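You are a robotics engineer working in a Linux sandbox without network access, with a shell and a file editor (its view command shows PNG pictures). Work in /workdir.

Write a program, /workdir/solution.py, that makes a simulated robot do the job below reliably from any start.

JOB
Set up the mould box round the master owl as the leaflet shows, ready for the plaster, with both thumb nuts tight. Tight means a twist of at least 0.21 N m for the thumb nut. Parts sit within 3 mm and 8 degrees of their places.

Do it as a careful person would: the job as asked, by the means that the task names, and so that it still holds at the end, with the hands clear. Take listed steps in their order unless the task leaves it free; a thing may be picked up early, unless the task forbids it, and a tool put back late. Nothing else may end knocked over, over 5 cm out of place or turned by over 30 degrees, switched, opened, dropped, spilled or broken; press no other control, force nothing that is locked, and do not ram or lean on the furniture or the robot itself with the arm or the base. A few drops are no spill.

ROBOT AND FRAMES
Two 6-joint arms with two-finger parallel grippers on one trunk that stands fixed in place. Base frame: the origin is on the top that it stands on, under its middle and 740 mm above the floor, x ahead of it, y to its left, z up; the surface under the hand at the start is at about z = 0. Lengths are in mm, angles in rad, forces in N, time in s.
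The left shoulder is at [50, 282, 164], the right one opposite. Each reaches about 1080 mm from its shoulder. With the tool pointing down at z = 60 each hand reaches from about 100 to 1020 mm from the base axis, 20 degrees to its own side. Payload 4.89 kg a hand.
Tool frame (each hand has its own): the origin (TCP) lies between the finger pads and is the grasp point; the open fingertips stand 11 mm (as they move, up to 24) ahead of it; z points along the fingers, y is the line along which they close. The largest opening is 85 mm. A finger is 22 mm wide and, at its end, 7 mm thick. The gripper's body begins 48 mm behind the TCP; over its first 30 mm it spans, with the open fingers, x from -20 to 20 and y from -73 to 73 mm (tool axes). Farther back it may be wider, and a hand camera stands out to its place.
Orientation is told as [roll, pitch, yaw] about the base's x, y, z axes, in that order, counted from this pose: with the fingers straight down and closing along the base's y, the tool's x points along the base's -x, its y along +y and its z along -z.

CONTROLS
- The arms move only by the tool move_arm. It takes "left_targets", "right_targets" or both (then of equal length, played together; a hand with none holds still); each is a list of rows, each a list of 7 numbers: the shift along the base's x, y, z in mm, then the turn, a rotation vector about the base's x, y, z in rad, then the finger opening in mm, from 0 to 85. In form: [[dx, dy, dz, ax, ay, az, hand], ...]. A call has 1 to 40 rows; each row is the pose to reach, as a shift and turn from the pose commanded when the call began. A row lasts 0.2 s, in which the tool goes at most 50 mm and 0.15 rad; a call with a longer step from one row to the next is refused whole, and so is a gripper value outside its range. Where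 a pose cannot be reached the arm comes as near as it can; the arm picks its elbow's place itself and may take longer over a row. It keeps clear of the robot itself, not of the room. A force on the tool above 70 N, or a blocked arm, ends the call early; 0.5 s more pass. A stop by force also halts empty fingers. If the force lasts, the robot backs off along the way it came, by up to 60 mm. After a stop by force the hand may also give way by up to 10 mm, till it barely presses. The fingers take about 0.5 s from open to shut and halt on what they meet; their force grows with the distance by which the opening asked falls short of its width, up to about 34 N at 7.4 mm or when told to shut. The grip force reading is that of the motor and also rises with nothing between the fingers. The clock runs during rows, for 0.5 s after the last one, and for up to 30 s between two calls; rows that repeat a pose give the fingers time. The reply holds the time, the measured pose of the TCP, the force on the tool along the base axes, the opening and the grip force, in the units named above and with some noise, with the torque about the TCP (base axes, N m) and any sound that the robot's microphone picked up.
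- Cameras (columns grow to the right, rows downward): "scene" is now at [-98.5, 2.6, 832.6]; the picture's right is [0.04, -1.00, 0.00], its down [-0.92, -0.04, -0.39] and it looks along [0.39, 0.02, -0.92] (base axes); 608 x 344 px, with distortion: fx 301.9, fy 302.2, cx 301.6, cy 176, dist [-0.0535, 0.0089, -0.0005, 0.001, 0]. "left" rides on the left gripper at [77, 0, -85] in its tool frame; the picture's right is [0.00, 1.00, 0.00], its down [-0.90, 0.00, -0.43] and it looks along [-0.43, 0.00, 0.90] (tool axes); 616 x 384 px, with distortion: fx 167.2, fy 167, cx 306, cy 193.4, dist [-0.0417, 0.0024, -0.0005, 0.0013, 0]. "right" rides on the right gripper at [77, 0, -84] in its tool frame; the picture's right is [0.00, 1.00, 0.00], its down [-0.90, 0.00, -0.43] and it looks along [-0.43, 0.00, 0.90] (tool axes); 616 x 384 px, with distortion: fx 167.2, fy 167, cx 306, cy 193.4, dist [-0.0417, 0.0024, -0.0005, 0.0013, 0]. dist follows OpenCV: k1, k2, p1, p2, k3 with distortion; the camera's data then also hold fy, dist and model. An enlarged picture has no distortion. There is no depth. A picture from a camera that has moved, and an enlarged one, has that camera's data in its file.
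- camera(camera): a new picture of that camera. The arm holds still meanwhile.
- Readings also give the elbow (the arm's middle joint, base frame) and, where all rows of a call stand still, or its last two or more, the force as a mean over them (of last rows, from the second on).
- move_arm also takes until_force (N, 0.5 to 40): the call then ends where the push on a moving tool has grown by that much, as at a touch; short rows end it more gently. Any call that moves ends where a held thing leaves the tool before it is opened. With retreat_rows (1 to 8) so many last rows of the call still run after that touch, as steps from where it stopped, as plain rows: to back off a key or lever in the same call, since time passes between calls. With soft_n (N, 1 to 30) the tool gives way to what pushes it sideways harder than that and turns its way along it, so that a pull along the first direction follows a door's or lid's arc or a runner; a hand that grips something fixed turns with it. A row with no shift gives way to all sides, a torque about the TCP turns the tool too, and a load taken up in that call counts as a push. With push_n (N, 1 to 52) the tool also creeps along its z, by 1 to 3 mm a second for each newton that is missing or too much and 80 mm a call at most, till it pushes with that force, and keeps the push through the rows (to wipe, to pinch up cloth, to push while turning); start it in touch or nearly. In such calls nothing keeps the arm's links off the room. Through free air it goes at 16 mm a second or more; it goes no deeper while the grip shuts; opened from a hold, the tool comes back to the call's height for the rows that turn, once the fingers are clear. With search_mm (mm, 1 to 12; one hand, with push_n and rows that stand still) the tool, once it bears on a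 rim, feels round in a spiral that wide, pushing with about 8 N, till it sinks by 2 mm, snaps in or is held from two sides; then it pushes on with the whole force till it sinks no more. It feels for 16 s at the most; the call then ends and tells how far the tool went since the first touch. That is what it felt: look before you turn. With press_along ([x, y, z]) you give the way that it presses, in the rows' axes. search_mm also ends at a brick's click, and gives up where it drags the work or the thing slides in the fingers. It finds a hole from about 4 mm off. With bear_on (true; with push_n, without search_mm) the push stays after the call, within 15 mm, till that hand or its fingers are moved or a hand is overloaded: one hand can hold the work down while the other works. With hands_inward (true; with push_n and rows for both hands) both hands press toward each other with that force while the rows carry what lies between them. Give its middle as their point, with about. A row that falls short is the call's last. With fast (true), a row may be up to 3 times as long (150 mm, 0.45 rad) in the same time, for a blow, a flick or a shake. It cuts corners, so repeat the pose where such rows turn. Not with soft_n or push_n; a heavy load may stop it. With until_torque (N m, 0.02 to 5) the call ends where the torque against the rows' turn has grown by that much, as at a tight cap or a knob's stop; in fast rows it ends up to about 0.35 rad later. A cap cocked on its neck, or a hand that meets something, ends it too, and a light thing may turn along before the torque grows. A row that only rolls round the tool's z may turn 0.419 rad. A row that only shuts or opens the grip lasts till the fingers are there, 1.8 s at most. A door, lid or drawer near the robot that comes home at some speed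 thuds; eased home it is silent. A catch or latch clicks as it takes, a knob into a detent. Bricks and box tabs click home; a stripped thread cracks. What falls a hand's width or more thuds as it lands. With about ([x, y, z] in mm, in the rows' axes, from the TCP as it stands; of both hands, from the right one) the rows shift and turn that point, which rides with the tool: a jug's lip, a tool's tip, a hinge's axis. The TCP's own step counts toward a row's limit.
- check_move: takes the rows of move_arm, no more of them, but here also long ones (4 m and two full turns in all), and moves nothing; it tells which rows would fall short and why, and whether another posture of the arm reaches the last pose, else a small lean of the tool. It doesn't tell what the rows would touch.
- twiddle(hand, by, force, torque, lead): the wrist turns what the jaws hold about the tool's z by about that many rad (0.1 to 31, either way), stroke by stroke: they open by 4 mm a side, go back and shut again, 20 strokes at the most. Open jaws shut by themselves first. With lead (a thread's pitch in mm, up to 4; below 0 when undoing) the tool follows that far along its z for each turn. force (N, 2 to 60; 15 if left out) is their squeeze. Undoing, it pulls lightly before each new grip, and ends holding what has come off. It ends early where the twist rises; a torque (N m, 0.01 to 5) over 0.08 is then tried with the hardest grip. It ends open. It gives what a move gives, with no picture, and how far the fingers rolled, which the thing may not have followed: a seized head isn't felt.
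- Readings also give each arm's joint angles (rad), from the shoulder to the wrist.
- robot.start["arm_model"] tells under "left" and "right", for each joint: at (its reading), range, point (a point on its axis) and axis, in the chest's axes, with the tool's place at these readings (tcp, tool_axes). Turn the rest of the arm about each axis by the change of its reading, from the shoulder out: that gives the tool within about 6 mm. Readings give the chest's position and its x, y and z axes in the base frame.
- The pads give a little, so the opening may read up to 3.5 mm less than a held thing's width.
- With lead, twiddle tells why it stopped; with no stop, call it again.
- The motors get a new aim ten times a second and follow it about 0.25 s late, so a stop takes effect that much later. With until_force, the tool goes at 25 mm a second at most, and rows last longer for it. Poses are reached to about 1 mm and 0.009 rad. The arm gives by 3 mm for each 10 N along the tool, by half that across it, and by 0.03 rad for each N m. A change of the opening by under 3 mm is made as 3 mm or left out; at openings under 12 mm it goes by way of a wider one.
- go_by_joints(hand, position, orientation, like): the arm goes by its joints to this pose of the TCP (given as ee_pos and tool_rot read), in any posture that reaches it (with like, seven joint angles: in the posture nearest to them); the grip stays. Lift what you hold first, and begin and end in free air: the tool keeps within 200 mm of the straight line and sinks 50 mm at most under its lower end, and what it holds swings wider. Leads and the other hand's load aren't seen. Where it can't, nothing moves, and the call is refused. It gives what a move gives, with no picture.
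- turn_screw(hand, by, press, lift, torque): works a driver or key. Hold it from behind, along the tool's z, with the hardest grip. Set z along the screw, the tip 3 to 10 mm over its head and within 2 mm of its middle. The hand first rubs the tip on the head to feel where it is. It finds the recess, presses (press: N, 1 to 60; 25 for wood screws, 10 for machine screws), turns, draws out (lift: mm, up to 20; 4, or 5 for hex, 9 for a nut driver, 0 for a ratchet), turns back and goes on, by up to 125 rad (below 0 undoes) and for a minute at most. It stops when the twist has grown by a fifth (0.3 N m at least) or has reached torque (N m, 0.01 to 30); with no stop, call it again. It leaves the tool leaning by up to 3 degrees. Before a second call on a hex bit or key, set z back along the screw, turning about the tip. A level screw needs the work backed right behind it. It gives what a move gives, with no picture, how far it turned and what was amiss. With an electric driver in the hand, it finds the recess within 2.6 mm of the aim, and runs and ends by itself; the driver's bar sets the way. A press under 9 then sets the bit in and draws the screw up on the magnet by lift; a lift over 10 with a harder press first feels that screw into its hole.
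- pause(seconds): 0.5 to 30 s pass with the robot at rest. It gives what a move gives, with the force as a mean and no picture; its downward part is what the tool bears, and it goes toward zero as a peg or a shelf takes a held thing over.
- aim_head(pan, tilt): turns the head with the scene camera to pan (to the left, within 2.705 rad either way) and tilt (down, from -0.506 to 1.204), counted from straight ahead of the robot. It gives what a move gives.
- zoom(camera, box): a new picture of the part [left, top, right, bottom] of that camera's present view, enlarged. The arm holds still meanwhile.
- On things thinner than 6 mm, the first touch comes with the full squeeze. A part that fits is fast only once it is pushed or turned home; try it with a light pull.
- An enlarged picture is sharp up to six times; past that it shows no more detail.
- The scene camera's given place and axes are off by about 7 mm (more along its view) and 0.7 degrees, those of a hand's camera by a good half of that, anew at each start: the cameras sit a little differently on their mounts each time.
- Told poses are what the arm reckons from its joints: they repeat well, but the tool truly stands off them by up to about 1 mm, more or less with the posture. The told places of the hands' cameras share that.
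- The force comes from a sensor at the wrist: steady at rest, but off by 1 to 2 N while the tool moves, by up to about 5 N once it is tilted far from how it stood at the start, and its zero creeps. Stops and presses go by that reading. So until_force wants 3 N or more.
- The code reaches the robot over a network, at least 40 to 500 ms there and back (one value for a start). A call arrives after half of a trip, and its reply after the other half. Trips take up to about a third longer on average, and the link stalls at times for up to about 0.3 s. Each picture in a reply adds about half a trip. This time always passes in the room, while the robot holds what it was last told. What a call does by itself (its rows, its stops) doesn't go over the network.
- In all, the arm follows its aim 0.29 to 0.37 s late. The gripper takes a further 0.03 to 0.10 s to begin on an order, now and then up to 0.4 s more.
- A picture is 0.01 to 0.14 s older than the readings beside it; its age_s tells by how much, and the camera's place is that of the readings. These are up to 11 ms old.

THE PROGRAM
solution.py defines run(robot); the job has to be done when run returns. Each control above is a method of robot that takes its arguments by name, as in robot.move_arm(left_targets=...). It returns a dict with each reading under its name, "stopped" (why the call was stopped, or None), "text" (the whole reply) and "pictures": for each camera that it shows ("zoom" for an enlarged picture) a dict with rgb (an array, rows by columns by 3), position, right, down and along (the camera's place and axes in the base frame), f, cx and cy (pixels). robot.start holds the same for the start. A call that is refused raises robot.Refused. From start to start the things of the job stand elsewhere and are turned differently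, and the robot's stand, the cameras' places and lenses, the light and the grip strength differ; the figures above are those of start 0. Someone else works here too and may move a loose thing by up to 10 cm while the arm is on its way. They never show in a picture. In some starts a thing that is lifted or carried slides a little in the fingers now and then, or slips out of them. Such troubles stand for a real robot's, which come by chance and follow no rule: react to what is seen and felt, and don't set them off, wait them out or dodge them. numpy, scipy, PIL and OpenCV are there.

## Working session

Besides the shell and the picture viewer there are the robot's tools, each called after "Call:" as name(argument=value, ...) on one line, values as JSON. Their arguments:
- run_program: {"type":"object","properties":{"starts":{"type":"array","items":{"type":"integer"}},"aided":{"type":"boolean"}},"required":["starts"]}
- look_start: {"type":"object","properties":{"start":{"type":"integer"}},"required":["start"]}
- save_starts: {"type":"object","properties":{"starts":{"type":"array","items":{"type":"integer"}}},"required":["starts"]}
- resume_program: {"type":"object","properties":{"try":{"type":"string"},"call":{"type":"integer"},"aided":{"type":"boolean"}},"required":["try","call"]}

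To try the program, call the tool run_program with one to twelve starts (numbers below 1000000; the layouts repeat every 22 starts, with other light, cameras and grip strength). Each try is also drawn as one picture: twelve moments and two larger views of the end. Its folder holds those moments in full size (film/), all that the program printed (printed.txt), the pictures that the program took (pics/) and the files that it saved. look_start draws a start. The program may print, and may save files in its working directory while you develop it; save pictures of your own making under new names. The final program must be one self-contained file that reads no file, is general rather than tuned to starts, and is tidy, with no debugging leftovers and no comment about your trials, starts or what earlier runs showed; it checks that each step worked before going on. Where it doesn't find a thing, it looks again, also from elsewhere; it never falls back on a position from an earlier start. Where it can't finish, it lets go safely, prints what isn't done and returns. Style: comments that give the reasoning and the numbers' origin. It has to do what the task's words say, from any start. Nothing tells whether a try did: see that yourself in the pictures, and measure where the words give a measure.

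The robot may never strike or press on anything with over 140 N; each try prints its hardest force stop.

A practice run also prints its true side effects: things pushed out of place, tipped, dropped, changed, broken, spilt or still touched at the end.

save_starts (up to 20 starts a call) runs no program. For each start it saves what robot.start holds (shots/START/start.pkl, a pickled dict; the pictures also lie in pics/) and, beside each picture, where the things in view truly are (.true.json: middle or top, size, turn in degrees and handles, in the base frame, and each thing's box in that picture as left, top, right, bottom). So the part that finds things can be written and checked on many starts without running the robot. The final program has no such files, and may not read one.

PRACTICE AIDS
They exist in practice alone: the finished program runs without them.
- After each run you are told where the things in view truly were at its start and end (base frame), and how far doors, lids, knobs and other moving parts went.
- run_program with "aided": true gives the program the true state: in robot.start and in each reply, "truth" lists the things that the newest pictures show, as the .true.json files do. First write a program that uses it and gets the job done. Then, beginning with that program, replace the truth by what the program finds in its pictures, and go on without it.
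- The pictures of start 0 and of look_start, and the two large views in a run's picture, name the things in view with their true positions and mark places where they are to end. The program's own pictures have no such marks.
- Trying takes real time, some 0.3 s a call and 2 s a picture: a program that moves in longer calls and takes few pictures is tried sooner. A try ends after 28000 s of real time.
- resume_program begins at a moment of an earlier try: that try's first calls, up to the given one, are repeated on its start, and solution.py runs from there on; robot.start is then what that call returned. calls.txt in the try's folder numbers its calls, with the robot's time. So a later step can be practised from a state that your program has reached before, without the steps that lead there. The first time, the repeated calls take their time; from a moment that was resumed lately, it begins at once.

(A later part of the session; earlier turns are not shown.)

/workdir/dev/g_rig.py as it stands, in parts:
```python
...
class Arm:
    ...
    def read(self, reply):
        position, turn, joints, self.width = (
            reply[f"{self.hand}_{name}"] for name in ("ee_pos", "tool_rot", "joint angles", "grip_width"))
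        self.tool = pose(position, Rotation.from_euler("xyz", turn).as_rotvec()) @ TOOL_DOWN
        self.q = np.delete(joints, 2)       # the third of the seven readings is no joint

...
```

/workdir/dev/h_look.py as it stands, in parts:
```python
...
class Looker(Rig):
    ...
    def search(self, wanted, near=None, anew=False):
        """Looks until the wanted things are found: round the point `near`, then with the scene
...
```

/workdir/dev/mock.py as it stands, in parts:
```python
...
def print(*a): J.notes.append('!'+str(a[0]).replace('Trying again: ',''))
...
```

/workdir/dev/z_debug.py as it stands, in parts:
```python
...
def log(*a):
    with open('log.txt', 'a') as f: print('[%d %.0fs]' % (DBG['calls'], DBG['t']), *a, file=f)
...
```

```bash
cd /workdir/dev; cat h_look.py
```

```text
# ----------------------------------------------------------------------------
# Looking: the table, the cameras' errors, the search for things, and close looks.
# ----------------------------------------------------------------------------

def around(thing, margin):
    """Points that frame a thing with a margin."""
    return (apply(thing.T, thing.kind.shape.points[::5])[:, None] + CUBE * (margin, margin, 1)).reshape(-1, 3)


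def on_table(thing, within=1):
    return abs(apply(thing.T, thing.kind.shape.cloud)[:, 2].min()) < within


class Looker(Rig):
    """Finds things and keeps their poses up to date."""

    CELL = 10.0     # the table is mapped in cells this wide, to know where no camera has looked yet

    def __init__(self, robot):
        super().__init__(robot)
        self.parts = parts_in_order()
        self.leaflet, self.base, self.rack, self.block = (Thing(kind) for kind in (LEAFLET, BASE, RACK, BLOCK))
        self.things = [self.leaflet, self.base, self.rack, self.block] + self.parts
        boards = [part for part in self.parts if part.kind in BOARDS]
        for board, slot in zip(boards, RACK_SLOTS):
            board.host, board.berth = self.rack, slot
        self.set_table((-110, -660), (780, 700))       # as far as the arms could reach on it
        self.walls = []

    def set_table(self, low, high):
        """The table stands in a corner, with walls along its far and its left edge.
        The left arm may hide that edge, but its foot stands on the table and is 150 mm wide."""
        far, left = high[0], max(high[1], -ARM_FOOT[1] + 90)
        self.table = np.array([low[:2], (far, left)], float)
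        self.walls = [box((far, 2000), (-2000, 2000), (-800, 2000)), box((-2000, 2000), (left, 2000), (-800, 2000))]

    def table_corners(self):
        return brick(*self.table.T, (0, 0))

    def occluders(self, *but):
        return [(thing.kind.shape, thing.T) for thing in self.things if thing.T is not None and thing not in but]

    def bare_table(self, view, *but):
        """The pixels that show the table, or something on it that is not known yet."""
        ground = view.on_level(np.indices(view.size[::-1])[::-1].transpose(1, 2, 0), 0)[..., :2]
        free = ((ground > self.table[0]) & (ground < self.table[1] + 15)).all(2) & ~view.blocked
        for shape, T in self.occluders(*but):
            if view.inside(view.project(apply(T, shape.points[::20])), -30).any():
                body = view.outline([apply(T, piece) for piece in shape.pieces])
                free &= ~grown(body, min(2 * view.pixels_per_mm(T[:3, 3]), 12))
        return free

    def first_look(self):
        """Finds the table, the base and the leaflet, which is in the arms' way.
        Until it has them, the arms move only between parks, which are higher than the leaflet."""
        self.call("aim_head", pan=0.0, tilt=1.17)       # nearly as far down as the head goes
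        self.scene_lens = self.call("camera", camera="scene")["pictures"]["scene"]
        reach = self.table_corners()
        for attempt in range(4):
            view = self.scene_view(reach)
            if self.base.T is not None or self.find_table(view):
                self.survey(view)
            if self.leaflet.T is not None:
                return
            for arm in self.arms.values():
                parks = self.parking(arm)
                self.reach(arm, parks[2 * attempt % len(parks)])
        if self.base.T is None:
            raise Trouble("the base is nowhere to be seen")

    def find_table(self, view):
        """Finds the table's edges and the base, and from the base the scene camera's height and tilt."""
        colours = Colours(view, ~view.blocked)
        # The table is the largest plain patch of its colour, with the corners that the arms cut off from it.
        # The floor is like it, but patterned: its plain specks are under 1/400 as large.
        plain = (np.hypot(colours.red, colours.yellow) < 0.06) & ~view.blocked
        _, labels, stats, _ = cv2.connectedComponentsWithStats((~grown(~plain, 4)).astype(np.uint8))
        large = np.r_[False, stats[1:, 4] > stats[1:, 4].max() / 200]
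        pixels = np.argwhere(grown(large[labels], 4))[::5, ::-1]
        self.set_table(*np.percentile(view.on_level(pixels, 0), (0.03, 99.97), axis=0))
        for _, _, T in spot([BASE], 1, view, colours, self.bare_table(view), (), level=(10, 0.015, 0.015)):
            self.base.T = levelled(T)
            self.scene_error = self.base.T @ inv(T)
            view.T = self.scene_error @ view.T
            self.set_table(*np.percentile(view.on_level(pixels, 0), (0.03, 99.97), axis=0))
            self.forget_cover()
        return self.base.T is not None

    def forget_cover(self):
        x, y = (np.arange(low + 15, high - 15, self.CELL) for low, high in self.table.T)
        self.cells = np.stack(np.meshgrid(x, y, [0.0], indexing="ij"), -1)[:, :, 0]
        self.unseen = np.ones(self.cells.shape[:2], bool)

    def missing(self):
        return [thing for thing in self.things if thing.T is None]

    def survey(self, view):
        """Looks for all missing things in a view, the large ones first."""
        free = self.bare_table(view)
        colours = Colours(view, free)
        for kinds in ([LEAFLET], [BASE], [RACK], CLAYS, [PLUG], [BLOCK], [CLAW], [STUD], [OWL], [NUT]):
            wanted = [thing for thing in self.missing() if thing.kind in kinds and not thing.host]
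            riders = self.riders(wanted[0]) if wanted else []
            sought = [loaded(wanted[0], riders)] if riders else kinds
            tipped = any(thing.last_place is not None for thing in wanted)      # all things start upright
            for _, kind, T in spot(sought, len(wanted), view, colours, free, self.occluders(), tipped):
                for thing in [thing for thing in wanted if thing.T is None and (riders or thing.kind is kind)][:1]:
                    self.place(thing, T)
        for board in self.missing():
            if board.kind in BOARDS and not board.host:
                self.find_fallen(board, view, colours)
        clear = ~grown(~free, min(10 * view.pixels_per_mm(view.on_level(view.size / 2, 0)), 25))
        self.unseen &= ~view.at(clear, self.cells.reshape(-1, 3)).reshape(self.unseen.shape)

    def find_fallen(self, board, view, colours):
        """Looks for a board out of its slot. It may lie on other things, and may have pushed the
        other boards aslant; only those, the owl and the leaflet can be mistaken for it."""
        for other in self.placed():
            if other.host is self.rack:
                T, edges = self.refit(other, view)
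                if edges > 0.6:
                    other.T, other.berth = T, inv(self.rack.T) @ T
        free = self.bare_table(view, *(thing for thing in self.things if thing.kind not in (*BOARDS, OWL, LEAFLET)))
        for _, _, board.T in spot([board.kind], 1, view, colours, free, self.occluders(), True, LOOSE):
            break

    def search(self, wanted, near=None, anew=False):
        """Looks until the wanted things are found: round the point `near`, then with the scene
        camera, then with the hands at each patch of the table that no camera has shown yet."""
        def done():
            return all(thing.T is not None for thing in wanted)

        if anew:
            self.forget_cover()
        if near is not None:
            self.look_at(near)
        if not done():
            self.shun_present_views()       # so that a second search does not repeat the first
            self.park_both()
            self.survey(self.scene_view(self.table_corners()))
        for _ in range(14):
            if done():
                return
            balls = np.c_[self.cells.reshape(-1, 3) + 8 * UP, np.zeros(self.unseen.size)][:, None]
            feet = [link for hand in SIDE for link in capsules(hand, np.zeros(6))[:1]]
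            gaps = np.minimum.reduce([boxes.gap(balls) for boxes in self.obstacles()] + [link_gap(balls, feet)])
            patches = cv2.GaussianBlur((self.unseen & (gaps > 14).reshape(self.unseen.shape)).astype(float), (0, 0), 2)
            if patches.max() < 0.25:
                break
            # The nearer to where a thing was last seen, or else to the base, the likelier.
            likely = self.base.T[:3, 3] if wanted[0].last_place is None else wanted[0].last_place
            away = np.linalg.norm(self.cells - likely, axis=2)
            target = self.cells.reshape(-1, 3)[((patches > 0.2) * patches * np.exp(-away / 250)).argmax()]
            self.look_at(target)
            self.unseen &= np.linalg.norm(self.cells - target, axis=2) > 35
        if not done():
            raise Trouble("not found: " + ", ".join(thing.kind.name for thing in wanted if thing.T is None))

    def posture(self, arm, q, balls, merit, squeeze=0.0):
        """Of rows of postures q (n, k, 6), the one of most merit for which the other arm can
        make room. Returns (merit, its index, the other arm's posture) or None."""
        other, best = self.other(arm), None
        parks = self.parking(other)
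        # A park costs more the less handy it is, and the present one costs nothing.
        costs = ((np.abs(parks - other.q).max(1) > 0.03) * (0.5 + 0.2 * np.arange(len(parks)))
                 + self.ill_luck(other, tool_poses(other.hand, parks), 45))
        for i in np.argsort(-merit)[:12]:
            if merit[i] == -np.inf or (best and merit[i] < best[0]):
                break
            for j in np.argsort(costs):
                if self.apart(arm, q[i], balls, parks[j]).min() > -squeeze:
                    best = max(best or (-np.inf,), (merit[i] - costs[j], i, parks[j]), key=lambda b: b[0])
                    break
        return best

    def lookout(self, arm, tools, target):
        """Of these tool poses, the handiest from which the camera has a free sight of the target."""
        q = joints_for(arm.hand, tools)
        q = q[~np.isnan(q).any(1)]
        if not len(q):
            return None
        obstacles, balls = self.obstacles(), arm.balls(arm.widest)
        safe = (self.clearance(arm.hand, q, balls, obstacles) > TRAVEL_MARGINS).all(1)
        merit = (np.minimum(self.sight_gap(arm, q, target, obstacles), 30) / 10 - self.effort(arm, q)
                 - self.ill_luck(arm, tool_poses(arm.hand, q), 90))
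        best = self.posture(arm, q[:, None], balls, np.where(safe, merit, -np.inf))
        return best and (best[0], arm, q[best[1]], best[2])

    def sight_gap(self, arm, q, target, obstacles):
        """How far the line from the hand's camera to a point passes by everything else."""
        eyes = (tool_poses(arm.hand, q) @ arm.camera)[:, None, :3, 3]
        line = target + 25 * UP + (eyes - target - 25 * UP) * np.linspace(0.05, 0.9, 12)[:, None]
        line = np.concatenate([line, np.zeros((*line.shape[:2], 1))], 2)
        other = self.other(arm)
        links_ = capsules(arm.hand, q)[:4] + capsules(other.hand, other.q)[:3]
        return np.minimum.reduce([boxes.gap(line) for boxes in obstacles] + [link_gap(line, links_)])

    def ill_luck(self, arm, tools, radius):
        """A cost for each tool pose: high if something went wrong at one like it, low if just near it."""
        return np.array([sum(6 if angle(T, tool) < 0.2 else 1 for who, T in self.mishaps
                             if who is arm and distance(T, tool) < radius) for tool in tools])

    def shun_present_views(self):
        self.mishaps += [(arm, arm.tool) for arm in self.arms.values()]

    @staticmethod
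    def effort(arm, q):
        return np.linalg.norm((q - arm.q) * LEVERS, axis=1) / 500

    def look_from_above(self, target, heights):
        """Takes whichever hand sees a point best to one of these heights over it; returns that arm."""
        # The camera looks 25 degrees past the fingers, and they hide what is beyond 40.
        tools = [flat(*target[:2], yaw, target[2]) @ pose((77 - back * height, 0, height)) @ TOOL_DOWN
                 for yaw in np.arange(12) * PI / 6 for height in heights for back in (0.1, 0.65)]
        choices = [choice for arm in self.arms.values() if (choice := self.lookout(arm, tools, target))]
        if not choices:
            raise Trouble("no hand can look there")
        _, arm, q, park = max(choices, key=lambda choice: choice[0])
        self.go(arm, q, park, arm.widest)
        return arm

    def look_at(self, target):
        """Surveys the table round a point, if a hand can get to see it."""
        with contextlib.suppress(Trouble):
            self.survey(self.hand_view(self.look_from_above(target, (180, 280)), ring(*target, 190)))

    def calibrate(self, arm):
        """Measures how the hand's camera really sits. The hand turns on the spot over the base,
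        which shows the tool's axis in the camera's frame; a step aside shows the turn about it."""
        # Between 240 and 380 mm ahead, the turning hand clears both the mast and the leaflet.
        x, y = np.clip(self.base.T[0, 3], 240, 380), self.base.T[1, 3]
        middle, sights = flat(x, y, 0, 230), []
        roll = joints_for(arm.hand, middle @ TOOL_DOWN)[0, 5]
        turns = [np.sign(arm.q[5] + 1e-9) * turn for turn in (2.36, 0.79, -0.79, -2.36)]
        for aside, turn in [(0, turn) for turn in turns] + [(-110 * SIDE[arm.hand], turns[-1] / 3)]:
            tool = shifted(middle, (0, aside, 0)) @ TOOL_DOWN @ flat(0, 0, turn - roll)
            if choice := self.lookout(arm, [tool], self.base.T[:3, 3]):
                self.go(*choice[1:])
                view = self.hand_view(arm, around(self.base, 30))
                free = self.bare_table(view, self.base)
                for _, _, T in spot([BASE], 1, view, Colours(view, free), free, (), level=(8, 0.02, 0.02)):
                    T, _ = fit(BASE.shape, T, view, (9, 9, 9, 0.05, 0.05, 0.05), 1.5, self.occluders(self.base))
                    sights.append((view.T @ inv(arm.mount), view.T, T))
        if len(sights) < 3:
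            raise Trouble(f"the {arm.hand} hand did not see the base")
        # The painted owl tells the base's ends apart; most views decide.
        ends = [flat(0, 0, PI * (angle(T, self.base.T) > PI / 2)) for _, _, T in sights]
        flip = flat(0, 0, PI * (np.mean([end[0, 0] for end in ends]) < 0))
        start = levelled(sights[0][2] @ ends[0] @ flip)
        probes = brick((-100, 100), (-60, 60), (PLATE_TOP, BOX_TOP))
        seen = [(told, apply(inv(used) @ T @ end @ flip, probes)) for (told, used, T), end in zip(sights, ends)]

        def unknowns(p):
            return pose(p[:3], p[3:6]), start @ pose((*p[6:8], 0), p[8:])

        def misses(p):
            mount, base = unknowns(p)
            # The mount's errors are told as 4 mm and 0.007 rad; the views agree to about 0.3 mm.
            return np.r_[np.ravel([apply(told @ mount, points) - apply(base, probes) for told, points in seen]),
                         p[:3] / 8, p[3:6] / 0.01, p[8:10] / 0.002]

        result = least_squares(misses, np.zeros(11), x_scale="jac")
        if np.abs(result.fun[:-8]).max() > 2.5:
            raise Trouble("the views of the base do not agree")
        arm.mount, base = unknowns(result.x)
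        return levelled(base), flip

    def align_scene(self, base, flip):
        """Moves the scene camera, and all that it found, to agree with a hand's view of the base."""
        change = base @ inv(self.base.T @ flip)
        self.scene_error = change @ self.scene_error
        for thing in self.placed():
            thing.T = change @ thing.T
        self.base.T = base
        # Each wall is taken at its place beside the work.
        edges = apply(change, [(self.table[0, 0], 0, 0), (200, self.table[0, 1], 0),
                               (self.table[1, 0], 0, 0), (200, self.table[1, 1], 0)])
        self.set_table(np.diag(edges[:2]), np.diag(edges[2:]))

    def sight(self, arm, thing):
        """Measures a thing's pose from close by; where it is not there, its pose becomes unknown."""
        view = self.hand_view(arm, around(thing, 22))
        kind, others = thing.kind, self.occluders(thing)
        if on_table(thing) and kind not in BOARDS:
            doubt, found = (3, 3, *LEVEL, 0.1), []
            T, edges = best_fit(kind.shape, [thing.T], view, doubt, 2.5, others)
            if edges < 0.85:
                free = self.bare_table(view, thing)
                found = [T for _, _, T in spot([kind], 2, view, Colours(view, free), free, others, tipped=True)]
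                found.sort(key=lambda T: distance(T, thing.T))
                T, edges = best_fit(kind.shape, [thing.T] + found, view, doubt, 2.5, others)
            edges += 0.15 * bool(found)         # its colour speaks for it too
        else:
            T, edges = self.refit(thing, view)
            edges -= 0.2 * (kind.shape.way(T, thing.T) > 5)     # seen edge on, boards are easily mistaken
        if edges > 0.6:
            thing.T = T
        elif not (thing.host and self.find_again(thing.host) > 8):
            self.lose(thing)

    def refit(self, thing, view):
        """The pose of a thing that rests on others, and the share of its edges that the view bears out.
        A board may stand anywhere along its slot, and lean in it by up to 0.16 rad."""
        shape, others = thing.kind.shape, self.occluders(thing)
        shifts = sorted(itertools.product(range(-35, 36, 5), (0, 4, -4, 8, -8)), key=lambda s: np.hypot(s[0], 4 * s[1]))
        guesses = [thing.T @ flat(x, y) for x, y in shifts]
        guesses[1:1] = [thing.T @ pose(turn=roll * X) for roll in (0.08, -0.08, 0.16, -0.16)]
        T, edges = best_fit(shape, guesses, view, (3, 3, 0.3, 0.01, 0.003, 0.03), 2.5, others, thing.T)
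        if edges > 0.85:
            return T, edges
        return max((T, edges), best_fit(shape, [T, thing.T], view, (4, 4, *LOOSE, 0.1), 4, others), key=lambda f: f[1])

    def find_again(self, host):
        """Looks whether the base or the rack has been moved; returns by how much."""
        before = host.T
        self.lose(host)
        with contextlib.suppress(Trouble):
            self.search([host], anew=True)
        found = before if host.T is None else host.T
        # Under its load the base looks much the same from both ends; nobody turns it round.
        found = found @ flat(0, 0, PI * (host is self.base and angle(found, before) > PI / 2))
        self.place(host, found)
        return host.kind.shape.way(found, before)

    def sight_base(self, arm):
        """Measures the base anew, as this hand sees it from here."""
        view = self.hand_view(arm, around(self.base, 6))
        start = levelled(self.base.T)
        guesses = [start @ flat(x, y) for x in (0, 4, -4) for y in (0, 4, -4)]
        T, edges = best_fit(BASE.shape, guesses, view, (3, 3, 0.7, 0.002, 0.002, 0.02), 2.5, self.occluders(self.base))
        if edges < 0.55:
            self.mishaps.append((arm, arm.tool))
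            self.withdraw()
            self.find_again(self.base)
            raise Trouble("the base was not seen where it had been")
        # Seen from above one of its sides, the base's shadow widens it by 2 mm and its edges fit worse.
        # Such a view counts only in part, unless it shows a larger shift than that.
        share = 1 if distance(T, self.base.T) > 3.5 else np.interp(edges, (0.55, 0.8), (0, 1))
        self.place(self.base, blend(self.base.T, T, share))

    def sight_held(self, arm, by=None):
        """Measures how the part sits in the hand, as that hand sees it or the other one, `by`.
        The pads fix it sideways, but it may slide or swivel."""
        part = arm.held
        view = self.hand_view(by or arm, around(part, 8))
        doubt = (3, 3, 3, 0.1, 0.1, 0.03) if by else (1.5, 0.5, 0.6, 0.005, 0.025, 0.1 if part.kind is NUT else 0.012)
        slips = [pose()] + [pose((x, 0, z), (0, swivel, 0))
                            for z in (0, 4, 8) for x in (0, 4, -4, 8, -8) for swivel in (0, 0.15, -0.15)][1:]
        T, edges = best_fit(part.kind.shape, [arm.tool @ slip @ arm.grip for slip in slips], view, doubt,
                            4 if by else 2.5, (), arm.tool)
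        if edges < 0.62:
            raise Trouble(f"the {part.kind.name} cannot be made out in the hand")
        arm.grip, part.T = inv(arm.tool) @ T, T
```

```bash
cd /workdir/dev; cat e_find.py | sed -n 1,75p; sed -n 1,200p z_debug.py | grep -n -B2 -A14 "held" | head -90; cat off.py
```

```text
# ----------------------------------------------------------------------------
# Finding things: blobs of a thing's colour, matched by outline, confirmed by edges.
# ----------------------------------------------------------------------------

class Colours:
    """A view's colours as log(R/G) and log(G/B), counted from the table's own, which
    cancels the camera's cast; and its brightness over that of the table nearby."""

    def __init__(self, view, free):
        log = np.log(view.smooth + 4)
        tint = -np.diff(log, axis=2)
        sample, centre = tint[::3, ::3][free[::3, ::3]], np.array([0.09, 0.22])     # beige
        for radius in (0.18, 0.1, 0.06):
            near = sample[np.linalg.norm(sample - centre, axis=1) < radius]
            centre = np.median(near, axis=0) if len(near) > 200 else centre
        self.red, self.yellow = np.moveaxis(tint - centre, 2, 0)
        self.table = np.hypot(self.red, self.yellow) < 0.09
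        weight = (self.table & free)[::8, ::8].astype(np.float32) + 1e-4
        blur = 8 * max(view.pixels_per_mm(view.on_level(view.size / 2, 0)), 1)      # 64 mm, wider than a shadow
        level = cv2.GaussianBlur(weight * log[::8, ::8, 1], (0, 0), blur) / cv2.GaussianBlur(weight, (0, 0), blur)
        self.light = np.exp(log[..., 1] - cv2.resize(level, tuple(view.size)))
        self.grey = (np.abs(self.red + 0.1) < 0.17) & (self.yellow < -0.07) & (self.yellow > -0.42)


# Each limit lies midway between the colour clusters that the things form.
COLOUR = {
    "green": lambda c: (c.red < -0.28) & (c.yellow > -0.1),
    "yellow": lambda c: (c.yellow > 0.33) & (c.red < 0.45 * c.yellow),
    "clay": lambda c: (c.red > 0.2) & (c.yellow > 0.17 * c.red) & (c.yellow < 1.3 * c.red),
    "red": lambda c: (c.red > 0.27) & (c.yellow < 0.25 * c.red),
    "blue": lambda c: (c.red + c.yellow < -0.36) & (c.yellow < -0.1),
    "wood": lambda c: (c.red > 0.03) & (c.red < 0.25) & (c.yellow > 0.07) & (c.yellow < 0.4),
    "white": lambda c: c.grey & (c.light > 0.62),
    "bright": lambda c: c.grey & (c.light > 0.85),
    "black": lambda c: (c.red < 0.08) & (c.red > -0.3) & (c.yellow < 0) & (c.light < 0.55 + 0.2 * c.grey),
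    "grey": lambda c: c.grey & (c.yellow < -0.11),
    "not table": lambda c: ~c.table,
}


def slide(shape, poses, view, votes, way, size):
    """Slides the shape's outline in each pose over the view, by up to `way` pixels, at a scale
    that makes its radius `size` pixels. A pixel votes 1 if it has the thing's colour, -1 if not
    and 0 if it is hidden. The poses share their middle. Returns (merit, best pose) for each."""
    middle = apply(poses[0], shape.middle)
    pixel, shrink = view.project(middle), size / (shape.radius * view.pixels_per_mm(middle))
    edge = int(1.5 * size)
    half = np.round(np.multiply(way, shrink)).astype(int) + edge
    window = cv2.warpAffine(votes, np.c_[np.eye(2) * shrink, half - pixel * shrink], tuple(2 * half + 1))
    matches = []
    for T in poses:
        clouds = [(view.project(apply(T, piece)) - pixel) * shrink + edge for piece in shape.pieces]
        body = fill(clouds, (2 * edge + 1,) * 2)
        stencil = (1.4 * body - 0.4 * grown(body, size / 10)).astype(np.float32)
        _, most, _, corner = cv2.minMaxLoc(cv2.matchTemplate(window, stencil, cv2.TM_CCORR))
        end = view.on_level(pixel + (np.add(corner, edge) - half) / shrink, middle[2])
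        matches.append((most / max(body.sum(), 1), shifted(T, end - middle)))
    return matches


def turned(T, about, yaws):
    """The pose turned about the upright through one of its own points."""
    x, y, _ = apply(T, about)
    return [flat(x, y, yaw) @ flat(-x, -y) @ T for yaw in yaws]


def guesses(kind, rest, view, votes, blob):
    """The likeliest poses for a blob: the best two that face different ways, or four of a tipped thing."""
    shape, (left, top, width, height) = kind.mark, blob
    middle = apply(rest, shape.middle)
    start = view.on_level((left + width / 2, top + height / 2), middle[2])
    radius = shape.radius * view.pixels_per_mm(start)
    step = PI / 24                          # moves the rim by 3 of the 22 pixels in the radius
    turns, ways = (kind.turns, 2) if abs(rest[2, 2]) > 0.99 else ((0, 2 * PI), 4)
81-wrap(Looker, 'sight_base', a_base, lambda self, arm, *a: self.base.T)
82-def off_seat(self, part): return rel(part.kind.like(self.seat_of(part), part.T), part.T)
83:def a_held(self, s, r, arm, *a):
84:    D = arm.grip @ inv(s[0]); log('  held', rel(pose(), D), 'e %.2f' % DBG['edges'], 'w', arm.width, 'off seat', off_seat(self, s[1])); snap(self, 'held_' + s[1].kind.name, [s[1]])
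85:wrap(Looker, 'sight_held', a_held, lambda self, arm, *a: (arm.grip, arm.held))
86-wrap(Planner, 'plan', lambda self, s, r, part, *a: log('plan %.1fs' % DBG['cpu'], self.parts.index(part), part.kind.name, part.T[:3, 3].round(), r and (r.arm.hand, 'lean', round(float(np.arccos(min(-r.stance.tool[2, 2], 1))), 2), 'open', r.opening, 'park', r.stance.park[[0, 2]].tolist(), 'seat' if r.to_seat else 'ASIDE', 'down', -part.T[2, :3])))
87-wrap(Planner, 'meeting', lambda self, s, r, arm: log('meeting %.1fs' % DBG['cpu'], r and (round(r[0].merit, 1), r[0].tool[:3, 3], r[1].tool[:3, 2])))
88-wrap(Planner, 'shove_for', lambda self, s, r, part: log('SHOVE', r and (r[0].hand, r[1].tool[:3, 3], r[2])))
89-wrap(Looker, 'find_fallen', lambda self, s, r, b, *a: log('fallen %.1fs' % DBG['cpu'], b.T is not None and (apply(b.T, b.kind.shape.middle), -b.T[2, :3]), 'q %.2f' % DBG['edges']))
90-wrap(Planner, 'free_place', lambda self, s, r, arm: log('free place %.1fs' % DBG['cpu'], r and r[0][:3, 3]))
91:wrap(Job, 'line_up', lambda self, s, r, arm: log('  lined up', off_seat(self, arm.held)))
92-wrap(Rig, 'route', lambda self, s, r, *a: (r is None or len(r) not in (2, 4) or DBG['cpu'] > 1.5) and log('route', r and len(r), '%.1fs' % DBG['cpu']))
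93-wrap(Rig, 'set_fingers', lambda self, s, r, arm, o: o < arm.width - 3 and log('  grip', arm.width, DBG['reply'][arm.hand + '_gripper_force'], DBG['reply'][arm.hand + '_force']))
94-wrap(Job, 'insert', lambda self, s, r, arm: log('  PECKS', (DBG['calls'] - DBG['lined'] + 1) // 2))
95-wrap(Job, 'line_up', lambda self, s, r, arm: DBG.update(lined=DBG['calls']))
96:wrap(Job, 'let_go', None, lambda self, arm, *a: log('  let go at', off_seat(self, arm.held)))
97-def a_check(self, s, r, arm, part):
98-    log('CHECK', self.parts.index(part), part.kind.name, r, part.T is not None and off_seat(self, part), 'e %.2f' % DBG['edges']); snap(self, 'check_' + part.kind.name, [part])
99-wrap(Job, 'sits', a_check)
100-_T = Trouble.__init__
101-def _init(self, *a): _T(self, *a); log('TROUBLE', *a)
102-Trouble.__init__ = _init
103-KINDS = [*CLAYS, OWL, PLUG, STUD, LONG_BOARD, SHORT_BOARD, CLAW, NUT, BASE, BLOCK, RACK, LEAFLET]
104-def save_state(self, part, *a, **k):
105:    if any(arm.held for arm in self.arms.values()): return
106-    plain = lambda o, skip: {k: v for k, v in vars(o).items() if k not in skip}
107-    pickle.dump(dict(calls=DBG['calls'], job=plain(self, ('robot', 'arms', 'things', 'parts', 'leaflet', 'base', 'rack', 'block', 'mishaps')), arms={h: plain(a, ()) for h, a in self.arms.items()},
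108-                     things=[dict(plain(t, ('kind', 'seat')), host=t.host and self.things.index(t.host)) for t in self.things]), open('state_%03d.pkl' % DBG['calls'], 'wb'))
109-wrap(Job, 'take', None, save_state)
110-RESUME = None
111-def resume():
112-    S = pickle.load(open(RESUME, 'rb')); DBG['calls'] = S['calls']
113-    def prepare(self):
114-        vars(self).update(S['job'])
115-        for h, a in self.arms.items(): vars(a).update(S['arms'][h]); a.read(self.robot.start)
116-        for t, v in zip(self.things, S['things']): vars(t).update(v, host=v['host'] and self.things[v['host']])
117-    Job.prepare = prepare
118-    return S
119-def traced(f):
from tl import *
import numpy as np
def job_from(run,call,g):
    S=pickle.load(open(sorted(glob.glob(f'/workdir/runs/{run}*/state_{call:03d}.pkl'))[0],'rb'))
    class R: start=pickle.load(open('/workdir/shots/0/start.pkl','rb')); Refused=KeyError
    J=g['Job'](R()); vars(J).update(S['job'])
    for h,a in J.arms.items(): vars(a).update(S['arms'][h])
    for t,v in zip(J.things,S['things']): vars(t).update(v,host=v.get('host') and J.things[v['host']])
    return J
ALL=('a_geom','b_arm','c_shapes','d_view','e_find','f_parts','g_rig','h_look','i_job')
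np.set_printoptions(precision=2,suppress=True,linewidth=170)
def layout(s,g):
    class R: start=pickle.load(open(f'/workdir/shots/{s}/start.pkl','rb')); Refused=KeyError
    J=g['Job'](R()); L=pickle.load(open(f'/workdir/dev/lay_{s}.pkl','rb')); J.set_table(*L['table'])
    for t,T in zip(J.things,L['T']): t.T=T
    return J
def replay(run,g,first=2):
    """a Job whose robot replays the scene pictures of a run from call `first` on"""
    import json
    d=sorted(glob.glob(f'/workdir/runs/{run}*'))[0]; s=int(d.split('start')[-1])%22
    def pic(n,name):
        p=json.load(open(f'{d}/pics/{n:03d}_{name}.json')); p['rgb']=np.array(Image.open(f'{d}/pics/{n:03d}_{name}.png').convert('RGB')); return p
    class R:
        start=pickle.load(open(f'/workdir/shots/{s if s<12 else 0}/start.pkl','rb')); Refused=KeyError; n=first
        def aim_head(self,**k): return {}
        def camera(self,**k): return dict(pictures=dict(scene=pic(first,'scene')))
        def zoom(self,**k): self.n+=1; return dict(pictures=dict(zoom=pic(self.n,'zoom')))
    return g['Job'](R())
```

```bash
cd /workdir/runs; for r in 03[0-9]_* 04[0-9]_* 02[5-9]_*; do [ -f $r/log.txt ] && grep -H "\] held" $r/log.txt; done | sed 's/.log.txt//' | awk '{ s=$0; gsub(/[()|]/," ",s); n=split(s,a," "); if (a[4]^2>4 || a[6]^2>2.2 || a[8]^2>400) print }' | cut -c1-170 | head -70
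```

```text
(no output)
```

```bash
cd /workdir/runs; python - <<'E'
import glob,re
n=0
for f in sorted(glob.glob('*/log.txt')):
    if f<'025': continue
    kind=''
    L=open(f).read().split('\n')
    for i,l in enumerate(L):
        m=re.search(r'plan \S+ \d+ ([a-z ]+) \[',l)
        if m: kind=m.group(1)
        m=re.search(r'held \((\S+) (\S+) (\S+) \| (\S+) (\S+) (\S+)\)',l)
        if m:
            n+=1
            x,y,z,a,b,c=map(float,m.groups())
            if abs(x)>2.5 or abs(z)>1.5 or (abs(b)>20 and 'board' in kind) or abs(b)>60:
                nxt=next((k for k in L[i:] if 'PECKS' in k or 'let go' in k),'')
                print(f[:11],kind,l[:70].replace('   ',' '),'->',nxt.split(']')[1][:20] if nxt else '')
print(n)
E
sed -n '/^def best_fit/,/^def /p;/^def fit(/,/^def /p' /workdir/dev/*_view.py /workdir/dev/e_find.py
```

```text
026_start23 short board [309 374s] held (0.04 -0.62 0.14 | 0 -23 1) e 1.00 w 8.0 off seat (2 ->    PECKS 1
026_start27 long board [265 301s] held (1.52 -0.69 -0.54 | -1 -25 0) e 0.90 w 8.0 off seat  ->    PECKS 16
026_start27 long board [305 347s] held (-0.36 -0.04 1.07 | 1 45 0) e 1.00 w 8.0 off seat (- ->    PECKS 1
026_start27 short board [347 396s] held (-0.09 -0.82 0.62 | 0 -26 0) e 1.00 w 8.0 off seat ( ->    PECKS 1
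026_start28 clay half [170 218s] held (-2.58 -1.07 3.31 | 2 -31 -19) e 0.94 w 23.2 off sea ->    PECKS 1
026_start31 long board [273 327s] held (0.71 1.00 -1.13 | 1 -41 -3) e 0.91 w 8.1 off seat ( ->    PECKS 3
026_start31 long board [276 329s] held (-0.25 -0.20 0.41 | 1 27 1) e 0.96 w 8.1 off seat (- ->    PECKS 3
026_start31 short board [330 397s] held (4.82 -0.19 -1.25 | -0 -34 -0) e 0.93 w 8.1 off seat ->    PECKS 1
026_start32 short board [341 520s] held (-0.76 0.53 3.28 | 2 16 -1) e 0.99 w 8.0 off seat (0 ->    PECKS 1
026_start33 clay half [109 191s] held (-8.17 0.64 -1.31 | -0 285 -16) e 0.62 w 23.2 off se ->    PECKS 1
026_start33 owl [157 286s] held (-1.33 0.91 0.84 | -1 70 55) e 0.66 w 40.9 off seat  ->    PECKS 1
026_start33 long board [283 498s] held (1.69 0.65 0.80 | -2 -23 0) e 0.95 w 8.0 off seat (- ->    PECKS 5
026_start33 long board [312 552s] held (2.61 1.42 -1.25 | 1 -21 0) e 0.95 w 8.0 off seat (- ->    PECKS 1
026_start33 long board [315 555s] held (-0.45 -0.26 0.54 | -1 21 -1) e 0.92 w 8.0 off seat  ->    PECKS 1
026_start33 claw [379 678s] held (-2.80 0.94 0.49 | -2 13 -0) e 0.94 w 54.0 off seat  ->    PECKS 1
027_start28 short board [446 643s] held (-0.02 0.03 3.15 | -0 75 1) e 0.94 w 8.1 off seat (5 ->    PECKS 10
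028_start28 short board [490 668s] held (-0.46 -1.21 0.81 | 1 -21 -1) e 1.00 w 8.1 off seat  ->    PECKS 1
029_start28 long board [379 534s] held (0.87 0.16 -0.48 | -0 -25 -0) e 0.96 w 8.1 off seat  ->    PECKS 1
029_start28 long board [417 615s] held (-0.91 -0.09 0.37 | -9 -21 8) e 0.95 w 69.9 off seat ->    let go at (51.09 
029_start28 long board [427 633s] held (-1.37 0.40 0.35 | -1 88 0) e 1.00 w 8.1 off seat (- ->    PECKS 1
029_start28 short board [535 816s] held (8.36 -0.02 7.44 | -0 150 4) e 0.99 w 8.1 off seat ( ->    PECKS 16
029_start28 short board [538 818s] held (0.36 0.06 -0.62 | 0 31 -2) e 0.93 w 8.1 off seat (- ->    PECKS 16
029_start28 short board [574 890s] held (2.10 0.47 -3.16 | -0 -44 3) e 0.93 w 8.1 off seat ( ->    let go at (-155.6
032_start28 short board [489 719s] held (1.31 1.02 -2.10 | 15 -9 15) e 0.99 w 61.5 off seat  ->    let go at (43.70 
032_start28 short board [546 820s] held (-1.42 -1.06 -1.54 | -3 -7 -2) e 1.00 w 62.1 off sea ->    let go at (43.87 
032_start28 short board [556 837s] held (4.92 -1.12 -1.02 | 0 -63 -1) e 0.99 w 8.1 off seat  ->    PECKS 1
033_start31 long board [313 414s] held (0.32 -0.82 3.12 | -1 -14 3) e 0.96 w 8.1 off seat ( ->    PECKS 2
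033_start31 short board [489 717s] held (-1.51 1.77 -5.39 | 169 1 -21) e 0.78 w 62.1 off sea ->    let go at (51.20 
034_start32 long board [339 544s] held (-0.15 -0.76 -0.46 | -2 25 0) e 1.00 w 8.0 off seat  ->    PECKS 2
034_start32 short board [413 683s] held (0.60 1.90 1.04 | -3 25 34) e 1.00 w 62.0 off seat ( ->    let go at (49.94 
034_start32 short board [425 706s] held (2.40 -0.40 -0.46 | 0 -34 0) e 0.88 w 8.0 off seat ( ->    PECKS 1
035_start23 long board [284 364s] held (-0.40 0.73 -1.59 | 17 -6 -7) e 0.95 w 69.9 off seat ->    let go at (-119.4
035_start23 short board [381 518s] held (5.70 0.45 2.16 | 13 -187 42) e 0.94 w 61.9 off seat ->    let go at (-110.9
035_start23 short board [393 538s] held (3.69 1.05 -2.97 | -0 -66 -1) e 0.88 w 8.0 off seat  ->    PECKS 1
036_start7/ long board [314 456s] held (-0.48 -0.43 -0.68 | -0 -31 0) e 0.96 w 8.0 off seat ->    PECKS 1
038_start30 long board [381 668s] held (1.36 1.71 -0.36 | -2 21 -20) e 0.76 w 69.4 off seat ->    let go at (54.69 
038_start30 long board [391 686s] held (-0.44 0.83 -0.93 | 2 26 -2) e 0.92 w 8.2 off seat ( ->    PECKS 1
039_start33 long board [336 599s] held (0.62 -0.13 5.04 | -3 -31 -1) e 0.93 w 8.0 off seat  ->    let go at (75.19 
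039_start33 long board [387 701s] held (1.86 1.56 2.47 | 2 46 -2) e 0.75 w 8.0 off seat (-6 ->    PECKS 2
039_start33 long board [390 704s] held (0.43 -0.57 2.21 | -2 -29 2) e 0.89 w 8.0 off seat ( ->    PECKS 2
039_start33 short board [449 830s] held (0.85 0.43 1.39 | -0 -45 3) e 1.00 w 8.0 off seat (- ->    PECKS 1
039_start33 short board [502 958s] held (-3.20 0.79 0.01 | 0 37 3) e 0.95 w 8.0 off seat (-1 ->    PECKS 1
041_start44 clay half [82 109s] held (-1.13 0.47 1.94 | 0 -28 14) e 0.99 w 23.0 off seat ( ->    PECKS 1
041_start44 short board [344 539s] held (-1.61 -0.06 0.85 | 3 46 -3) e 0.99 w 8.2 off seat ( ->    let go at (-0.95 
041_start44 short board [360 569s] held (-0.80 0.30 0.94 | 1 29 -2) e 1.00 w 8.2 off seat (0 ->    PECKS 1
041_start44 claw [386 619s] held (0.58 0.68 1.76 | -1 15 2) e 0.86 w 53.8 off seat (- ->    PECKS 1
041_start46 clay half [78 82s] held (3.00 -0.78 3.16 | -3 13 21) e 1.00 w 23.2 off seat (- ->    PECKS 1
041_start46 short board [310 379s] held (-1.82 0.36 0.69 | -1 61 -3) e 0.99 w 8.1 off seat ( ->    PECKS 1
041_start50 clay half [119 169s] held (3.36 0.40 3.38 | -1 18 20) e 0.96 w 23.2 off seat ( ->    PECKS 2
041_start50 plug [261 406s] held (-2.63 0.40 -0.30 | 2 -1 2) e 1.00 w 24.9 off seat ( ->    PECKS 1
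042_start50 short board [410 624s] held (-1.96 0.40 0.98 | -1 65 -6) e 0.99 w 8.1 off seat ( ->    PECKS 1
043_start52 plug [167 259s] held (-3.26 0.72 -0.36 | -3 -8 -15) e 0.97 w 26.0 off sea ->    PECKS 1
043_start52 claw [414 648s] held (-2.83 -1.06 0.79 | 2 16 2) e 0.82 w 54.0 off seat ( ->    PECKS 1
043_start66 clay half [100 123s] held (0.87 0.72 0.71 | -0 -80 -19) e 0.98 w 25.5 off seat ->    PECKS 1
043_start66 short board [334 485s] held (-0.80 -0.06 -1.73 | -1 39 2) e 1.00 w 8.0 off seat  ->    let go at (-12.71
043_start66 short board [351 514s] held (-1.63 -0.24 1.39 | 0 75 -0) e 0.99 w 8.0 off seat ( ->    PECKS 1
043_start67 plug [171 251s] held (-3.71 0.93 -0.37 | 0 44 5) e 0.95 w 24.1 off seat ( ->    PECKS 1
043_start67 claw [389 577s] held (-2.55 0.20 0.80 | -2 18 6) e 0.98 w 54.0 off seat ( ->    PECKS 1
048_start74 long board [317 395s] held (0.46 -0.17 -1.24 | -1 -35 0) e 0.89 w 8.1 off seat  ->    PECKS 16
048_start74 long board [356 448s] held (-2.25 -0.11 2.12 | 1 7 -1) e 0.88 w 8.1 off seat (2 ->    PECKS 16
048_start74 long board [437 573s] held (0.23 0.03 -0.46 | -4 -54 5) e 0.85 w 8.1 off seat ( ->    PECKS 1
1246
def fit(shape, guess, view, doubt, reach, others=(), pivot=None):
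    """Moves a shape from `guess` until its edges lie on those in the view.
    doubt: how far the guess may be off in the six ways of the frame `pivot` (mm, rad).
    reach: how far to look for edges at first (mm).
    Returns the pose and the share of its visible edges that the picture bears out."""
    middle = apply(guess, shape.middle)
    pivot = pose(middle) if pivot is None else pivot
    scale = view.pixels_per_mm(middle)
    firmness = np.diag(1 / np.array(doubt, float) ** 2)
    change, T = np.zeros(6), guess
    for i, pixels_off in enumerate(np.geomspace(max(reach * scale, 3), 2.5, 7)):
        if i % 3 == 0:
            points, ways = visible_edges(shape, T, view, others)
        if len(points) < 20:
            return T, 0.0
        pixels, across, offset, found = edge_offsets(points, ways, T, view, pixels_off)
        target = (pixels * across).sum(1) + offset
        # Neighbouring points err alike: all together count as 30 measurements good to 0.15 mm.
        trust = 30 / len(points) / max(0.15 * scale, 0.4) ** 2
        for _ in range(3):
            world = apply(T, points)
            c = apply(inv(view.T), world)
            miss = target - (view.project(world) * across).sum(1)
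            slope = np.c_[across, -(across * c[:, :2]).sum(1) / c[:, 2]] * view.f / c[:, 2:]
            slope = slope @ view.T[:3, :3].T @ pivot[:3, :3]
            J = np.c_[slope, np.cross(apply(inv(pivot), world), slope)]
            weight = trust * found / (1 + (miss / max(pixels_off / 3.5, 0.7)) ** 2)
            change += np.linalg.solve(J.T * weight @ J + firmness, J.T @ (weight * miss) - firmness @ change)
            T = pivot @ pose(change[:3], change[3:]) @ inv(pivot) @ guess
    # The shapes are true to about 0.4 mm, and an edge is placed to about a pixel.
    near = max(1.2, 0.4 * scale)
    _, across, offset, found = edge_offsets(points, ways, T, view, near + 1)
    # Both main directions count alike, or a board's long edges would outvote its ends.
    weights = (across @ np.linalg.eigh(across.T @ across)[1]) ** 2
    return T, float(np.mean((found & (np.abs(offset) < near)) @ weights / (weights.sum(0) + 1e-9)))


def best_fit(shape, guesses, view, doubt, reach, others=(), pivot=None):
def best_fit(shape, guesses, view, doubt, reach, others=(), pivot=None):
    """Tries the guesses, the likeliest first, until one fits beyond doubt. A later one has to fit clearly better.
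    A fit can stick on a faint edge beside the true one, so the first guess is also tried with a longer reach."""
    best = guesses[0], 0.0
    for guess, far in [(guesses[0], reach), (guesses[0], 2.4 * reach)] + [(guess, reach) for guess in guesses[1:]]:
        T, edges = fit(shape, guess, view, doubt, far, others, pivot)
        best = (T, edges) if edges > best[1] + 0.06 else best
        if best[1] > 0.85:
            break
    return best

# ----------------------------------------------------------------------------
# Finding things: blobs of a thing's colour, matched by outline, confirmed by edges.
# ----------------------------------------------------------------------------

class Colours:
    """A view's colours as log(R/G) and log(G/B), counted from the table's own, which
    cancels the camera's cast; and its brightness over that of the table nearby."""

    def __init__(self, view, free):
        log = np.log(view.smooth + 4)
        tint = -np.diff(log, axis=2)
        sample, centre = tint[::3, ::3][free[::3, ::3]], np.array([0.09, 0.22])     # beige
        for radius in (0.18, 0.1, 0.06):
            near = sample[np.linalg.norm(sample - centre, axis=1) < radius]
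            centre = np.median(near, axis=0) if len(near) > 200 else centre
        self.red, self.yellow = np.moveaxis(tint - centre, 2, 0)
        self.table = np.hypot(self.red, self.yellow) < 0.09
        weight = (self.table & free)[::8, ::8].astype(np.float32) + 1e-4
        blur = 8 * max(view.pixels_per_mm(view.on_level(view.size / 2, 0)), 1)      # 64 mm, wider than a shadow
        level = cv2.GaussianBlur(weight * log[::8, ::8, 1], (0, 0), blur) / cv2.GaussianBlur(weight, (0, 0), blur)
        self.light = np.exp(log[..., 1] - cv2.resize(level, tuple(view.size)))
        self.grey = (np.abs(self.red + 0.1) < 0.17) & (self.yellow < -0.07) & (self.yellow > -0.42)


# Each limit lies midway between the colour clusters that the things form.
COLOUR = {
    "green": lambda c: (c.red < -0.28) & (c.yellow > -0.1),
    "yellow": lambda c: (c.yellow > 0.33) & (c.red < 0.45 * c.yellow),
    "clay": lambda c: (c.red > 0.2) & (c.yellow > 0.17 * c.red) & (c.yellow < 1.3 * c.red),
    "red": lambda c: (c.red > 0.27) & (c.yellow < 0.25 * c.red),
    "blue": lambda c: (c.red + c.yellow < -0.36) & (c.yellow < -0.1),
    "wood": lambda c: (c.red > 0.03) & (c.red < 0.25) & (c.yellow > 0.07) & (c.yellow < 0.4),
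    "white": lambda c: c.grey & (c.light > 0.62),
    "bright": lambda c: c.grey & (c.light > 0.85),
    "black": lambda c: (c.red < 0.08) & (c.red > -0.3) & (c.yellow < 0) & (c.light < 0.55 + 0.2 * c.grey),
    "grey": lambda c: c.grey & (c.yellow < -0.11),
    "not table": lambda c: ~c.table,
}


def slide(shape, poses, view, votes, way, size):
```

```bash
cd /workdir/runs; grep -n "^PLATE_TOP\|^GROOVE\|^BOX_TOP\|^NOTCH" ../dev/c_shapes.py; python - <<'E'
import glob,re
import numpy as np
fin={'long board':[], 'short board':[]}
for f in sorted(glob.glob('*/log.txt')):
    if f<'020': continue
    kind='';zs=None
    for l in open(f):
        m=re.search(r'plan \S+ \d+ ([a-z ]+) \[',l)
        if m: kind=m.group(1)
        if 'lined up' in l: zs=[]
        m=re.search(r' z (\S+) F.*TOUCH',l)
        if m and zs is not None: zs.append(float(m.group(1)))
        m=re.search(r'let go at \((\S+) (\S+) (\S+)',l)
        if m and zs and 'board' in kind:
            h=float(m.group(3)); fin[kind].append(h)
            if len(zs)>1: print(f[:11],kind,np.round(np.array(zs)-zs[-1]+h,1))
        if m: zs=None
        if 'does not go in' in l and 'board' in kind and zs: print(f[:11],kind,'FAIL',zs); zs=None
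for k,v in fin.items(): print(k,len(v),np.percentile(v,[0,5,25,50,75,95,100]))
E
```

```text
112:PLATE_TOP, GROOVE_FLOOR, BOX_TOP, SCREW_TOP = 22.0, 14.0, 84.0, 113.6
020_start11 long board [4.  5.3 5.8 3.4 5.4 5.1 5.2 5.4 3.  4.9 4.  5.7 3.9 4.6 4.5 1.3]
020_start6/ long board [6.  5.4 4.4 1.2]
020_start7/ long board [6.7 1.4]
021_start24 long board [5.8 0.1]
021_start25 short board [36.1 28.8 -1.8]
024_start27 long board [ 6.5 -0.2]
024_start27 short board FAIL [117.6, 118.1, 118.1, 117.8, 117.9, 117.7, 117.7, 117.6, 117.7, 117.6, 117.6, 117.4, 117.4, 117.7, 117.4, 117.1]
024_start27 short board FAIL [118.8, 118.7, 118.8, 113.6, 113.4, 112.0, 111.9, 110.0, 91.7, 92.1, 91.1, 91.9, 91.5, 91.3, 91.6, 91.0]
024_start27 short board FAIL [117.9, 117.8, 117.9, 117.8, 118.1, 117.8, 118.1, 118.0, 117.6, 118.0, 87.9, 89.8, 91.0, 89.9, 91.0, 90.0]
026_start27 long board FAIL [91.0, 90.5, 88.9, 91.0, 89.7, 90.5, 90.0, 90.0, 90.2, 90.7, 90.1, 90.6, 90.0, 90.0, 90.6, 89.9]
026_start31 long board [6.6 7.4 1.1]
026_start31 long board [7.4 7.2 5.9 7.7 0.2]
026_start33 long board [4.7 5.3 7.3 9.1 1.2]
027_start28 short board [ 0.2  0.4 -0.4 -0.9 -0.7 -1.3 -0.4 -2.5 -2.4]
029_start28 short board FAIL [129.6, 130.2, 128.3, 128.8, 127.8, 128.2, 127.0, 127.5, 126.4, 127.0, 125.2, 125.1, 125.0, 124.8, 125.2, 124.1]
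034_start32 long board [ 5.2 -0.6]
036_start7/ long board [6.8 0.6]
039_start33 long board FAIL [97.4, 97.4, 94.2, 97.3, 96.5, 98.0, 96.9, 95.3, 96.3, 94.6, 97.5, 99.7, 99.0, 98.9, 97.9, 99.5]
039_start33 long board [7.  1.9]
041_start44 long board [6. 0.]
041_start51 long board [4.6 5.8 6.4 5.9 5.9 0.2]
042_start48 short board [26.7 26.3  0.4]
043_start52 long board [5.1 7.4 5.4 7.8 5.9 0.3]
044_start55 long board [3.2 3.9 4.1 1.7]
044_start55 long board [5.4 6.3 6.6 7.6 7.3 0.3]
048_start70 long board [ 6.5 -0.1]
048_start71 long board [ 6.1 -0.1]
048_start74 long board FAIL [90.8, 90.8, 90.6, 91.0, 89.5, 91.1, 90.8, 89.7, 90.8, 88.7, 89.9, 90.7, 90.1, 91.6, 90.6, 90.3]
048_start74 long board FAIL [97.6, 97.8, 96.1, 95.3, 93.4, 93.7, 94.2, 94.4, 94.4, 93.6, 93.3, 94.5, 94.9, 94.3, 93.6, 94.9]
048_start74 short board [5.  6.1 3.3 6.2 6.9 4.2 1.5]
long board 103 [-1.    -0.622 -0.225  0.1    0.32   1.197  1.93 ]
short board 74 [-2.43  -1.679 -0.735 -0.205  0.27   1.31   1.88 ]
```

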